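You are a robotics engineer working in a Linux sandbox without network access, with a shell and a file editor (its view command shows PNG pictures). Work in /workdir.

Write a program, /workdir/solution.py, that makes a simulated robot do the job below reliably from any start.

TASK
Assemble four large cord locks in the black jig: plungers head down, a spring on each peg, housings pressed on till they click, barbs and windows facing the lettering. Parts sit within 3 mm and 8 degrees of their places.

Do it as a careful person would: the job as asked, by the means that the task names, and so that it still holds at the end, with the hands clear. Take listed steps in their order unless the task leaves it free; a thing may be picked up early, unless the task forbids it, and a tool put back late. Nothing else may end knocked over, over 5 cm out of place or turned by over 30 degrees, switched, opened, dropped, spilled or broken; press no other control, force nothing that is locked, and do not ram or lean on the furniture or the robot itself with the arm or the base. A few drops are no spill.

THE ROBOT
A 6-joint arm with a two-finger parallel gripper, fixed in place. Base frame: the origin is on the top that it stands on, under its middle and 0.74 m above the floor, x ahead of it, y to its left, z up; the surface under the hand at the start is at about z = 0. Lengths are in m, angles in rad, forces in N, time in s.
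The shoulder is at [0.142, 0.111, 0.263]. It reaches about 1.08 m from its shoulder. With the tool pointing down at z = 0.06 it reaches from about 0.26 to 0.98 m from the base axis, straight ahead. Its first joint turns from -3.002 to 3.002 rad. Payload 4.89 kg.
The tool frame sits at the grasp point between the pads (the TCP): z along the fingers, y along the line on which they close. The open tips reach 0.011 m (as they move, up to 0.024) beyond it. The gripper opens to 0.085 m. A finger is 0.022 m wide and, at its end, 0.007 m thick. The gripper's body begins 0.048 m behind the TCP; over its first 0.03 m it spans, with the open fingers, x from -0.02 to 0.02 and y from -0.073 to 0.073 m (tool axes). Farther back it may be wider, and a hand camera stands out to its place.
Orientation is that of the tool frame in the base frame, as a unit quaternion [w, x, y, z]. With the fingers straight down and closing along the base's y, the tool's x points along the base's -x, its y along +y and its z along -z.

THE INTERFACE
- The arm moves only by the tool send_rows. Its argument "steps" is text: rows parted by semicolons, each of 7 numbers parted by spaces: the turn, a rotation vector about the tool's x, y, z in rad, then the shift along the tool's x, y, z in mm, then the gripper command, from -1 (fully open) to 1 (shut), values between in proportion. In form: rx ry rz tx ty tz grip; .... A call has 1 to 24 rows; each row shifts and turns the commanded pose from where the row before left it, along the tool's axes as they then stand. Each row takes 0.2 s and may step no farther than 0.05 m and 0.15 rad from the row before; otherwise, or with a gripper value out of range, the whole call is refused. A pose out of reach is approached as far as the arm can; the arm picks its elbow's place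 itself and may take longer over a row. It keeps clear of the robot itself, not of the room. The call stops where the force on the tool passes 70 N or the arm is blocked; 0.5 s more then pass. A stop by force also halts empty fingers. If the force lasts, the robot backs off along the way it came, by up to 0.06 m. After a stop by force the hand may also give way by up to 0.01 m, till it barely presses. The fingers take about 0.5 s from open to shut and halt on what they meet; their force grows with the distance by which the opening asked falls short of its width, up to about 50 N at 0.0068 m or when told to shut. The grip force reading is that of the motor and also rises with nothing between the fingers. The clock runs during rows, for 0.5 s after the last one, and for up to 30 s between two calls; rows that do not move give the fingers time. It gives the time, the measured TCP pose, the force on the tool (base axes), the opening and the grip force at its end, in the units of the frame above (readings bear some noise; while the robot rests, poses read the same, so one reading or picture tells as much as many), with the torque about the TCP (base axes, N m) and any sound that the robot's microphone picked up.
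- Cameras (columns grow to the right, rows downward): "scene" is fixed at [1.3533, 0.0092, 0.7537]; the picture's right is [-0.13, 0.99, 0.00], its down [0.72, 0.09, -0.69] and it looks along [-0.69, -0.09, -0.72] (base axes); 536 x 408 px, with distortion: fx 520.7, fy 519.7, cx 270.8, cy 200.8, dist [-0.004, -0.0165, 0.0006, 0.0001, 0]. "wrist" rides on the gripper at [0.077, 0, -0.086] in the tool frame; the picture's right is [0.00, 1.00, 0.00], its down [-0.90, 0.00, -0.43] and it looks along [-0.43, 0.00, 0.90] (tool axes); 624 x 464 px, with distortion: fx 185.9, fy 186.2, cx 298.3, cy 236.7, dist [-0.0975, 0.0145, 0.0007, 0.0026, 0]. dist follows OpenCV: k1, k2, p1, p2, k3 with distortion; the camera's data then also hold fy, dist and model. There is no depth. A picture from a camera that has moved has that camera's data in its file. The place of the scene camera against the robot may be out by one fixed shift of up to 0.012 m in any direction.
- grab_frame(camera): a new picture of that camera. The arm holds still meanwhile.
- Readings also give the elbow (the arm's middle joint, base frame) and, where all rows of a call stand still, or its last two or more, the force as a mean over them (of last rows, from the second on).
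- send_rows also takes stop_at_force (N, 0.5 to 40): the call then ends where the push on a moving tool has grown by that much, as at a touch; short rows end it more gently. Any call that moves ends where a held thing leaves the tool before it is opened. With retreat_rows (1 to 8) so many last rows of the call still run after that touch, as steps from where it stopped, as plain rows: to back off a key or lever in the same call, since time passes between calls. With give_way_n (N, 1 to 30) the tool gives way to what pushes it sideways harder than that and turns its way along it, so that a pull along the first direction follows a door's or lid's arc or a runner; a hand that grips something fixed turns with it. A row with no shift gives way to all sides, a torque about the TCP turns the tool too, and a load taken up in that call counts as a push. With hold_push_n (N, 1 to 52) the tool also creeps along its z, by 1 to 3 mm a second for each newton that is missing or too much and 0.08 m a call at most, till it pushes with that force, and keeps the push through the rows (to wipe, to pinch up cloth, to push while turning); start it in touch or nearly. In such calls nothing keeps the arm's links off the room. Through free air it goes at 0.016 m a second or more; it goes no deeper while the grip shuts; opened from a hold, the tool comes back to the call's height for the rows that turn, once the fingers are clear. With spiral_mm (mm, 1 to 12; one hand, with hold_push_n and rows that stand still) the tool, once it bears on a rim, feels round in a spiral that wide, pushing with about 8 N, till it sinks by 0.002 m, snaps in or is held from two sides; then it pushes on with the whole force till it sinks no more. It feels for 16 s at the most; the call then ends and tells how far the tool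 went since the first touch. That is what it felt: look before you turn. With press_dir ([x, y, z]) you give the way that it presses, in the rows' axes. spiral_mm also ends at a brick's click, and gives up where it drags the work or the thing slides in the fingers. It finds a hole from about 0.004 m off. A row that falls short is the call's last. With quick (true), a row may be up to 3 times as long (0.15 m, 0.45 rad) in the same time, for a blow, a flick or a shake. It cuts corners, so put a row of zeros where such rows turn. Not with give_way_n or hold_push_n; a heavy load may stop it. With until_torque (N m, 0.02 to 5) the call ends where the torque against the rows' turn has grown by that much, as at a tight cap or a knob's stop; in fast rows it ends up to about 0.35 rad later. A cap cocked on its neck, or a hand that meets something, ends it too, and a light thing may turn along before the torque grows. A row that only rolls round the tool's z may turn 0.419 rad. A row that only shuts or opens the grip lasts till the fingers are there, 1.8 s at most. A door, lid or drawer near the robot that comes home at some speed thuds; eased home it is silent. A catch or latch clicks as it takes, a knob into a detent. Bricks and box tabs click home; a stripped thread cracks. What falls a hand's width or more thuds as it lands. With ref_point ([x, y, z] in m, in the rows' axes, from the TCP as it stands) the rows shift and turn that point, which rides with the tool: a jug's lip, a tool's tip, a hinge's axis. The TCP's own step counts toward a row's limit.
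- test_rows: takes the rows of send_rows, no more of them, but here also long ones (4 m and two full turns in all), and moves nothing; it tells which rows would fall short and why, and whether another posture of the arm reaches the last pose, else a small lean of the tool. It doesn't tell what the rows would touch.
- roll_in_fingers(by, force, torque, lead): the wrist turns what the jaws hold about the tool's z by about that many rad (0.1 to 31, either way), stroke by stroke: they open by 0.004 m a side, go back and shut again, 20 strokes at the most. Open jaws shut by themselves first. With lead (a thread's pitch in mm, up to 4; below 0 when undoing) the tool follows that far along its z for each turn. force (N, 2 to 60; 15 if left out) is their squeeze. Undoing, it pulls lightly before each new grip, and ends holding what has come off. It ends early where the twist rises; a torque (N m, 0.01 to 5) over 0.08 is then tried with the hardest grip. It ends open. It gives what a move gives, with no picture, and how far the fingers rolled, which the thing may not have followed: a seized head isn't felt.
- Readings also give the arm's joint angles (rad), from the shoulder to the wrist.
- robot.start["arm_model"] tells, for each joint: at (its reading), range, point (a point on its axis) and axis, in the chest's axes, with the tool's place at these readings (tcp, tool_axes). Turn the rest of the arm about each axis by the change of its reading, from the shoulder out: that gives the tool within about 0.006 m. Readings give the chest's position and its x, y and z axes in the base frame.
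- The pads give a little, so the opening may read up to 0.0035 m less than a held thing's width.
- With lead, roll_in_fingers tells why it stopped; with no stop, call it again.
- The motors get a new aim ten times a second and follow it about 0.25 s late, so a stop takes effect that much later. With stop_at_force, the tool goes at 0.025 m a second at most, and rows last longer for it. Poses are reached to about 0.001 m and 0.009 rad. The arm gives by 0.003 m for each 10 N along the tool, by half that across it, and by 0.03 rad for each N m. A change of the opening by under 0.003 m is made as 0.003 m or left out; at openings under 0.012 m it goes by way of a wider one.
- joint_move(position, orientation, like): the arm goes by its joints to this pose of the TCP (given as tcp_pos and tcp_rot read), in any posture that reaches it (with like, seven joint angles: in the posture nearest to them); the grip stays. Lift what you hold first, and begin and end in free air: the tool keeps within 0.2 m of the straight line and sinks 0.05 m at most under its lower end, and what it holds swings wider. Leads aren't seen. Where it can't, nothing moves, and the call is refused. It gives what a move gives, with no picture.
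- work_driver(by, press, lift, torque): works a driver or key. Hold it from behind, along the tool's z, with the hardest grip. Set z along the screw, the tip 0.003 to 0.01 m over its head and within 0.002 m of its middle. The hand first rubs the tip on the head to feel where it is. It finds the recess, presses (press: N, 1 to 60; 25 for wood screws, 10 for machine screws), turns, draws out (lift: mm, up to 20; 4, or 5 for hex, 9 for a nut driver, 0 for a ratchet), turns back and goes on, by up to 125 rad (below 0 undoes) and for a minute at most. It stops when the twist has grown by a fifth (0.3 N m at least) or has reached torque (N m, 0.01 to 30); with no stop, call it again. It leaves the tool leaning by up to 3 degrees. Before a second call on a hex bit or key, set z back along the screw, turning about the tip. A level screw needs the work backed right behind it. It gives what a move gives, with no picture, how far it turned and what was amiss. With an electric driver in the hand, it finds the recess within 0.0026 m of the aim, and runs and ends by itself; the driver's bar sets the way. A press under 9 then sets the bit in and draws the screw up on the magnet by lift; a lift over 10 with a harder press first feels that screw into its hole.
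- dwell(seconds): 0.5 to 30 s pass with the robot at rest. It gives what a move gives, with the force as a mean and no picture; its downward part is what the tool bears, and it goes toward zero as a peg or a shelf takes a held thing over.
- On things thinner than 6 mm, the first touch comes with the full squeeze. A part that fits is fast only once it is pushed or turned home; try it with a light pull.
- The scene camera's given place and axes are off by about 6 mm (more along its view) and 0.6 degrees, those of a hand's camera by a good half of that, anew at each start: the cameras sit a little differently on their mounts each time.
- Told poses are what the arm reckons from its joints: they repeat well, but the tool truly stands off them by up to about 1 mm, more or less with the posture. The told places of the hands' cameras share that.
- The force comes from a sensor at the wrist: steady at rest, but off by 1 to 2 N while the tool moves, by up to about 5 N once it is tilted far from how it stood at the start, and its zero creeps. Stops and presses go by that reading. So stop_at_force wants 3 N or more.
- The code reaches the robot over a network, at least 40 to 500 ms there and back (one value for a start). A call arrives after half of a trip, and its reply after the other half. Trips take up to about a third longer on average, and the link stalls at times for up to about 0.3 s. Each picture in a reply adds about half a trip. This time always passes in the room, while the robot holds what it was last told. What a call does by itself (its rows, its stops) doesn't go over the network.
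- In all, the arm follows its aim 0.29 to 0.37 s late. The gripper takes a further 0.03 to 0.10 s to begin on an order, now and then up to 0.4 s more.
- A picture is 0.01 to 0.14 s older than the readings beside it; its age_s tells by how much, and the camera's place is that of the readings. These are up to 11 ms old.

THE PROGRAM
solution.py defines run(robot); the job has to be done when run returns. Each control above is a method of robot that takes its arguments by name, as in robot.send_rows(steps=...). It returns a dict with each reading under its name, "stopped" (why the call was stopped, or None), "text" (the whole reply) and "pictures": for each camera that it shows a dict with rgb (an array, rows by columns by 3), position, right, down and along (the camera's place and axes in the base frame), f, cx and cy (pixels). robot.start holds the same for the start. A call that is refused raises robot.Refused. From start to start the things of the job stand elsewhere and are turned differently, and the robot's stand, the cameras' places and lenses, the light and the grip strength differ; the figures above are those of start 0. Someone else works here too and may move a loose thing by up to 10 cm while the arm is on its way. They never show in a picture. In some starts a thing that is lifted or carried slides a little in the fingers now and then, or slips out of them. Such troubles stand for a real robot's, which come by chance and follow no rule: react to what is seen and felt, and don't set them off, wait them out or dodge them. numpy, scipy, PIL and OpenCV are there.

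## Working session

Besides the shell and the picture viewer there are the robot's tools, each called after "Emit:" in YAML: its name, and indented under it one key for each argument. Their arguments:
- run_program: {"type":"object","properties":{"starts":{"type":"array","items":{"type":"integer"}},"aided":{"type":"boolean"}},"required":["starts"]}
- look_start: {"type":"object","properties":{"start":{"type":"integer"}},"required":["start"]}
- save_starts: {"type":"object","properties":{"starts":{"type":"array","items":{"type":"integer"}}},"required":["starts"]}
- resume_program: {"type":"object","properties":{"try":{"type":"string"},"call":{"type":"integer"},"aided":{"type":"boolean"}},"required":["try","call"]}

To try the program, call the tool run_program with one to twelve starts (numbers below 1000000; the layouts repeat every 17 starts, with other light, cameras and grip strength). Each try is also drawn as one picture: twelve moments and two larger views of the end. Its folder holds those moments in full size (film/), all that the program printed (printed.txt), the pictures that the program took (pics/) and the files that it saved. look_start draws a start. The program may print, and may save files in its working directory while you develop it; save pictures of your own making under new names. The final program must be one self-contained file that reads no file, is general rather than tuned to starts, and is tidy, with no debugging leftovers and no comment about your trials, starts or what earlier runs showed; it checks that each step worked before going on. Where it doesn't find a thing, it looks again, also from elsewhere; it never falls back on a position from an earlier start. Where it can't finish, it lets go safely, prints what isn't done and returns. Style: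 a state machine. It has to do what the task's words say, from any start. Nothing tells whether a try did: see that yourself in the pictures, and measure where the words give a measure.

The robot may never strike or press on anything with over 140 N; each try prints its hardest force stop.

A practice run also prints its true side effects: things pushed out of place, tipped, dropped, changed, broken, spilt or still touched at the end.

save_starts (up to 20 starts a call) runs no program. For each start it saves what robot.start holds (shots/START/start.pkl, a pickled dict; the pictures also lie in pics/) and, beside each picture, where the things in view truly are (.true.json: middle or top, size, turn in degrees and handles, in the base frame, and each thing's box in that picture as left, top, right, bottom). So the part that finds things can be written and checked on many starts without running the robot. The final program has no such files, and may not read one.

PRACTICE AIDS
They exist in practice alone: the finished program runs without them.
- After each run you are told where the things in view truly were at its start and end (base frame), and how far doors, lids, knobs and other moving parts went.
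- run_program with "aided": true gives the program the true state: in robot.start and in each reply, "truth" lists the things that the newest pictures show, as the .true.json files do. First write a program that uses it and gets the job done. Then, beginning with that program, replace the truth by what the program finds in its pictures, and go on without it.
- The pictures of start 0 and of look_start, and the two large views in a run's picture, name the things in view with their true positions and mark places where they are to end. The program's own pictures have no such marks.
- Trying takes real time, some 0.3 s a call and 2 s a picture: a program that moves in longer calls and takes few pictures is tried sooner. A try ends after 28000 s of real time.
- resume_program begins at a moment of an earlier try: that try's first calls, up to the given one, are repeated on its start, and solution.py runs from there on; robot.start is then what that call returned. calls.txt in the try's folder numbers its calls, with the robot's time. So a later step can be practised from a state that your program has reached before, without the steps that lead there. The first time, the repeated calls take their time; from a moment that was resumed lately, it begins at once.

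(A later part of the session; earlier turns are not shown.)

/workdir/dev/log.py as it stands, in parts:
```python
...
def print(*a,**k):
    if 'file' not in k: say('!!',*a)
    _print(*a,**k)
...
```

View /tmp/m.png

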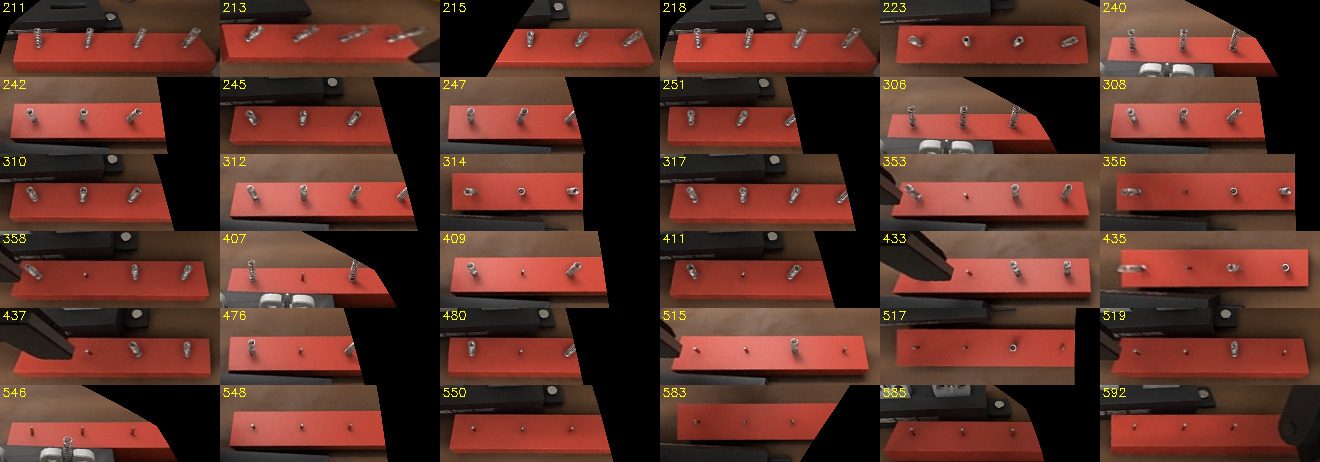

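```bash
cd /workdir; python - <<'E'
import glob,re,collections
out=[]
for f in sorted(glob.glob('runs/0[4-7]*/log.txt')):
    L=open(f).read().split('\n'); w=None; ws=[]; bad=0
    for l in L:
        m=re.search(r'pick w([\d.]+) .*tilt (\d+).*under ([\d.-]+)',l)
        if m: w=(float(m[1]),float(m[3]))
        m=re.search(r'(lifted|carried) w ([\d.]+)',l)
        if m and w and w[0]==4.3 and w[1]>20: ws.append(float(m[2]))
        if 'spring is not in the fingers' in l and w and w[1]>20: bad+=1
    if ws or bad: out.append('%s %s-%s bad%d'%(f.split('/')[1][4:].replace('start',''),min(ws,default=None),max(ws,default=None),bad))
print('; '.join(out))
E
sed -n '/def set_opening/,/def /p' src/b_arm.py; sed -n '/^class Spring/,/^class Housing/p' src/d_shapes.py; awk '$1>=318 && $1<=345' runs/071_start183/calls.txt | tr '\n' ';'; echo; awk '$1>=395 && $1<=440' runs/071_start183/calls.txt | tr '\n' ';'
```

```text
122 None-None bad1; 200 4.8-4.8 bad0; 201 4.8-4.8 bad0; 202 4.5-4.8 bad1; 203 4.8-4.8 bad0; 204 4.7-4.7 bad0; 205 4.8-4.8 bad0; 135 None-None bad1; 206 4.3-4.9 bad1; 207 4.8-4.8 bad0; 208 4.4-4.8 bad0; 209 4.8-4.8 bad0; 210 4.8-4.8 bad0; 211 4.3-4.7 bad1; 212 4.8-4.8 bad0; 213 4.3-5.0 bad2; 214 4.8-4.8 bad0; 215 4.8-4.8 bad0; 216 4.9-4.9 bad0; 217 4.9-4.9 bad0; 145 4.8-4.8 bad0; 146 4.9-4.9 bad0; 166 4.8-4.8 bad0
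    def set_opening(self, opening):
        self.opening = opening
        self.follow([self.aim])

    def picture(self, camera="wrist"):
class Spring(Part):
    name = "spring"
    half = np.array([2.2, 2.2, 9.0]) * MM
    grips = [grip(EY, 4.3, (0, 0, 5), [4, 2, 1.2], 1.1), grip(EY, 4.3, (0, 0, 7), [2, 1.2], 1.1, cost=0.5),
             grip(EY, 4.3, (0, 0, 4), [0.6], 0.6, cost=0.3), grip(EZ, 18, (0, 0, 0), [1.5, 1.2], 0.9, cost=1.5, slope=0.25)]
    twins = [turn(EZ * yaw * DEG) for yaw in (0, 90, 45, 135)] + [turn(EY * np.pi)]
    seat_turns = [turn(EZ * yaw * DEG) for yaw in (0, 180, 90, 270)]
    looks = [[(0, -27), (0, 0), (0, 27)], [(27, 0), (-27, 0)]]
    seat_height, entry, seat_play, seat_force = 38.5 * MM, 15 * MM, 5 * MM, 4
    search = [(0, 0), (1.3, 0), (-1.3, 0), (0, 1.2), (0, -1.2), (2.6, 0), (-2.6, 0),
              (1.3, 1.2), (1.3, -1.2), (-1.3, 1.2), (-1.3, -1.2), (3.9, 0), (-3.9, 0)]

    def __init__(self):
        super().__init__()
        angles = np.arange(20) * np.pi / 10
        self.add_prism(np.c_[np.cos(angles), np.sin(angles), 0 * angles] * self.half[0], -self.half[2], self.half[2], EZ, 1 * MM)
        self.sample_volume()

    def flat(self):
        return [shift(0, 0, self.half[0]) @ turn(EY * side * np.pi / 2) for side in (1, -1)]

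    def solid(self, points):
        return (np.hypot(points[..., 0], points[..., 1]) < self.half[0]) & (np.abs(points[..., 2]) < self.half[2])


class Block(Shape):
    """A long box on the table, origin under its middle.

    Its colour is a channel that rises through the tone on it. Extras are smaller boxes (low and high corner) on it,
    posts are such boxes too thin to hide anything, and ledges are other heights at which a part can rest there.
    """

    def __init__(self, name, colour, tone, size, extras=(), posts=(), ledges=()):
        super().__init__()
        self.name, self.colour, self.tone, self.contrast = name, colour, tone, (tone[1] - tone[0]) / 2
        self.channel = "light" if colour == "wood" else colour
        self.size = np.array(size) * MM
        self.floors = np.array([size[2], *ledges]) * MM
        corners = np.array([(1, 1, 0), (-1, 1, 0), (-1, -1, 0), (1, -1, 0)]) * self.size / 2
        self.add_prism(corners, 0.0, self.size[2], EZ, 2.5 * MM, caps=(False, True))
        self.spans = [(corners[2], corners[0] + EZ * self.size[2]), *np.array(extras) * MM]
        grids = [lattice(low, high, 2 * MM) for low, high in [*self.spans, *np.array(posts) * MM]]
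        self.skin = np.concatenate([face.reshape(-1, 3) for grid in grids
                                    for face in (grid[:, :, -1], grid[[0, -1]], grid[:, [0, -1]])])


@dataclass(eq=False)
class Thing:
    shape: Shape
    pose: np.ndarray
    agreement: float = 0.0
    merit: float = 0.0
    ground: float = 0.0
    passed_over: bool = False

    @property
    def place(self):
        return self.pose[:3, 3]

    @property
    def upright(self):
        return bool(slant(self.pose[:3, 2]) < 6 * DEG)

    def seen_within(self, pose, distance, angle):
        """Whether the thing was well seen, this close to a pose."""
        miss = gap(pose, self.pose)
        return self.agreement > 0.4 and np.linalg.norm(miss[:3]) < distance and np.linalg.norm(miss[3:]) < angle

    def levelled(self):
        """The nearest pose in which a plunger or housing stands or lies on its ground."""
        rest = min(self.shape.rests(), key=lambda rest: np.linalg.norm(rest[2, :3] - self.pose[2, :3]))
        return on_table(*self.place[:2], heading(self.pose), self.ground) @ rest

    def off_level(self):
        return np.abs(self.points() - carry(self.levelled(), self.shape.skin)).max()

    def points(self):
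        return carry(self.pose, self.shape.skin)

    def boxes(self):
        return [Box(self.pose, low, high) for low, high in self.shape.spans]


LIKELY, SURE = 0.58, 0.7
SLOTS = np.array([-78, -26, 26, 78]) * MM
SLOT_LENGTH, SLOT_FLOOR, SLOT_PLAY = 33 * MM, 16 * MM, 9 * DEG
PINS = np.array([-57, -19, 19, 57]) * MM

PLUNGER, SPRING, HOUSING = Plunger(), Spring(), Housing()
JIG = Block("jig", "black", (0.6, 0.9), (211.6, 38.4, 22), [((-128, -12, 0), (128, 12, 5))], ledges=[16, 30])
SPRING_RACK = Block("spring rack", "red", (0.2, 0.6), (150, 30, 14),
                    posts=[((x - 1, -1, 14), (x + 1, 1, 24)) for x in PINS / MM])
PLUNGER_RACK = Block("plunger rack", "wood", (0.1, 0.35), (184, 30, 14))
HOUSING_RACK = Block("housing rack", "wood", (0.1, 0.35), (210, 30, 10),
                     [((x - 15, -3, 10), (x + 15, 3, 21)) for x in SLOTS / MM])
ORDER = (PLUNGER, SPRING, HOUSING)


@dataclass(eq=False)
class Lock:
    """What has been put together in one slot of the jig. It is doubtful till its parts have been checked."""
    slot: float
    parts: list = field(default_factory=list)
    doubtful: bool = False
    clicked: bool = False
    given_up: bool = False
    vain_presses: int = 0
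    squeezes: int = 0

    @property
    def done(self):
        return self.clicked and not self.doubtful

    @property
    def lacking(self):
        return ORDER[len(self.parts):]

    @property
    def showing(self):
        """Its parts from the top down, as far as no housing hides them."""
        return self.parts[::-1] if self.lacking else self.parts[-1:]


318 623.2 s grab_frame;319 624.8 s send_rows;320 626.1 s send_rows;321 630.2 s send_rows;322 631.7 s send_rows;323 633.2 s send_rows;324 634.7 s send_rows;325 639.0 s send_rows;326 640.2 s send_rows;327 641.6 s send_rows;328 642.7 s send_rows;329 643.8 s send_rows;330 644.9 s send_rows;331 646.1 s send_rows;332 647.2 s send_rows;333 648.5 s send_rows;334 650.0 s send_rows;335 654.8 s send_rows;336 654.9 s grab_frame;337 657.5 s send_rows;338 657.6 s grab_frame;339 660.2 s send_rows;340 660.3 s grab_frame;341 662.9 s send_rows;342 663.0 s grab_frame;343 665.6 s send_rows;344 665.7 s grab_frame;345 668.3 s send_rows;
395 750.2 s send_rows;396 751.7 s send_rows;397 755.9 s send_rows;398 757.4 s send_rows;399 758.9 s send_rows;400 763.2 s send_rows;401 764.3 s send_rows;402 765.6 s send_rows;403 770.4 s send_rows;404 771.9 s send_rows;405 773.4 s send_rows;406 777.1 s send_rows;407 778.2 s send_rows;408 779.3 s send_rows;409 780.4 s send_rows;410 781.7 s send_rows;411 782.9 s send_rows;412 784.6 s send_rows;413 786.3 s send_rows;414 787.8 s send_rows;415 789.3 s send_rows;416 790.8 s send_rows;417 792.4 s send_rows;418 793.9 s send_rows;419 797.2 s send_rows;420 798.3 s send_rows;421 799.4 s send_rows;422 800.7 s send_rows;423 802.2 s send_rows;424 804.6 s send_rows;425 804.7 s grab_frame;426 806.9 s send_rows;427 807.0 s grab_frame;428 809.2 s send_rows;429 809.4 s grab_frame;430 811.9 s send_rows;431 812.0 s grab_frame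;432 814.4 s send_rows;433 814.5 s grab_frame;434 816.9 s send_rows;435 817.0 s grab_frame;436 818.7 s send_rows;437 820.0 s send_rows;438 824.1 s send_rows;439 825.6 s send_rows;440 827.1 s send_rows;
```

```bash
cd /workdir; for f in runs/0[45]*_start{122,135}/log.txt runs/0[56]*_start{202,206,211,213}/log.txt; do echo "## $f"; grep -B4 "spring is not in the fingers" $f | grep -A4 "under 2[3-5]" | cut -c1-150 | head -6; done; sed -n '/def follow/,/def move/p' src/b_arm.py
```

```text
## runs/045_start122/log.txt
 319  580 pick w4.3 o16.3 tilt 0 camz 0.00 held [0.0 0.0 25.2 | 180.0 0.0 180.0] under 24.0
 326  595    STOP stopped in row 3: the held thing left the tool; the commanded pose is now the measured one [] w 0.0 None
 326  595 !! fit: the spring is not in the fingers as it should be
## runs/046_start122/log.txt
## runs/056_start135/log.txt
 378  702 pick w4.3 o16.3 tilt 0 camz 0.00 held [0.0 0.0 25.2 | 180.0 0.0 180.0] under 24.0
 385  718    STOP stopped in row 3: the held thing left the tool; the commanded pose is now the measured one [] w 0.0 None
 385  718 !! fit: the spring is not in the fingers as it should be
## runs/052_start202/log.txt
 641 1317 pick w4.3 o16.3 tilt 0 camz 0.00 held [0.0 0.0 25.2 | 180.0 0.0 180.0] under 24.0
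 649 1334    STOP stopped in row 3: the held thing left the tool; the commanded pose is now the measured one [] w 0.0 None
 649 1334 !! fit: the spring is not in the fingers as it should be
## runs/057_start206/log.txt
## runs/057_start211/log.txt
## runs/062_start213/log.txt
 348  693 pick w4.3 o16.3 tilt 0 camz 0.00 held [0.0 0.0 25.2 | 0.0 0.0 180.0] under 24.0
 355  708 !! fit: the spring is not in the fingers as it should be
--
 534 1021 insp spring [433.5 -220.5 23.0 | 120.8 0.0 0.0] 0.90 lead 2.6 gr 14 true [ 434 -220   23] y-149 t0 d[ 0.5  0.5 -0. ]
 534 1021 == fit 0 spring
 534 1021 pick w4.3 o16.3 tilt 0 camz 0.00 held [0.0 0.0 25.2 | 180.0 0.0 180.0] under 24.0
    def follow(self, stops, **options):
        """Runs through the poses, with rows between those that lie far apart. False if something stopped the arm."""
        poses = []
        for before, after in zip([self.aim] + stops, stops):
            step = gap(before, after)
            count = int(max(np.linalg.norm(step[:3]) / self.stride, np.linalg.norm(step[3:]) / 0.135)) + 1
            poses += [nudge(before, step * (k + 1) / count) for k in range(count)]
        for first in range(0, len(poses), 24):
            batch = poses[first:first + 24]
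            self._send(batch, **options)
            if self.reading["stopped"] or self.fell_short:
                self.aim = self.pose
                return False
            miss = gap(batch[-1], self.pose)
            size = max(np.linalg.norm(miss[:3]) / MM, np.linalg.norm(miss[3:]) / 0.012)
            self.aim = nudge(batch[-1], np.interp(size, (0.6, 1.6), (0.3, 1.0)) * miss)
        return True

    def move(self, *goals, rest=1):
```

```bash
cd /workdir; cmp solution.py runs/071_start183/solution.py && cmp solution.py runs/071_start169/solution.py && echo "identical to the tested file"; grep -n "#" solution.py | grep -v "# ------" | cut -c1-170; echo ---; grep -n -i -w "open\|pickle\|truth\|todo\|debug\|trial\|tries\|earlier\|imwrite\|imread\|load" solution.py | grep -v "self.load" | cut -c1-150; echo ---; grep -n "print(" solution.py | cut -c1-130; python - <<'E'
import ast,re
s=open('/workdir/solution.py').read(); t=ast.parse(s)
names=[n.name for n in ast.walk(t) if isinstance(n,(ast.FunctionDef,ast.ClassDef))]+[x.id for n in t.body if isinstance(n,ast.Assign) for g in n.targets for x in ast.walk(g) if isinstance(x,ast.Name)]+[a.asname or a.name for n in t.body if isinstance(n,(ast.Import,ast.ImportFrom)) for a in n.names]
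print('named once:',sorted({n for n in names if len(re.findall(r'\b'+n+r'\b',s,re.I))<2 and not n.startswith('__')}))
E
cat runs/071_start1*/printed.txt | sort | uniq -c; grep -l slipped runs/071_start1*/printed.txt | wc -l
```

```text
identical to the tested file
1591:        reach = np.where(cloud[:, 2] > 0.03, 0.5, 0.3)  # tall things can also meet the forearm
2097:            if part.shape is not SPRING or slant(-tool[:3, 2]) < 10 * DEG:  # a spring would roll under a raised corner
2267:        self.troubles = (Setback, robot.Refused, ValueError, cv2.error)  # the last two: pictures that give no answer
---
1617:        Across open table a part is carried extra low: the less it can fall, the less far it can roll.
1742:        """A stroke that draws a part towards the open table."""
2439:        """Draws a rack a little aside, to open a gap that is too narrow to see or reach into."""
---
485:    def footprint(self, points, margin):
1138:    unknown = covered & ~np.any([plan.footprint(block.points(), 5 * MM) for block in blocks], 0)
1142:        tall &= ~plan.footprint(wall.corners(), 18 * MM)
1268:        white[plan.footprint(part.points(), 6 * MM)] = 0
1294:            white[plan.footprint(thing.points(), 9 * MM)] = 0
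2281:                print(f"{state.name.lower()}: {trouble}")
2289:        print("The jig was not found.")
2357:        print(f"No further {shape.name} was found that could be taken.")
2517:                print(f"finish: {trouble}")
2520:                print(f"Not done: lock {number} lacks {', '.join(shape.name for shape in lock.lacking) or 'the click'}.")
2522:                print(f"Not done: lock {number} was not seen to stand straight.")
named once: []
      9 fit: the part has slipped from the fingers
      3 fit: the spring is not in the fingers as it should be
      2 inspect: the housing is not where it was seen
      1 move: the housing has moved
      9 move: the part has slipped from the fingers
6
```

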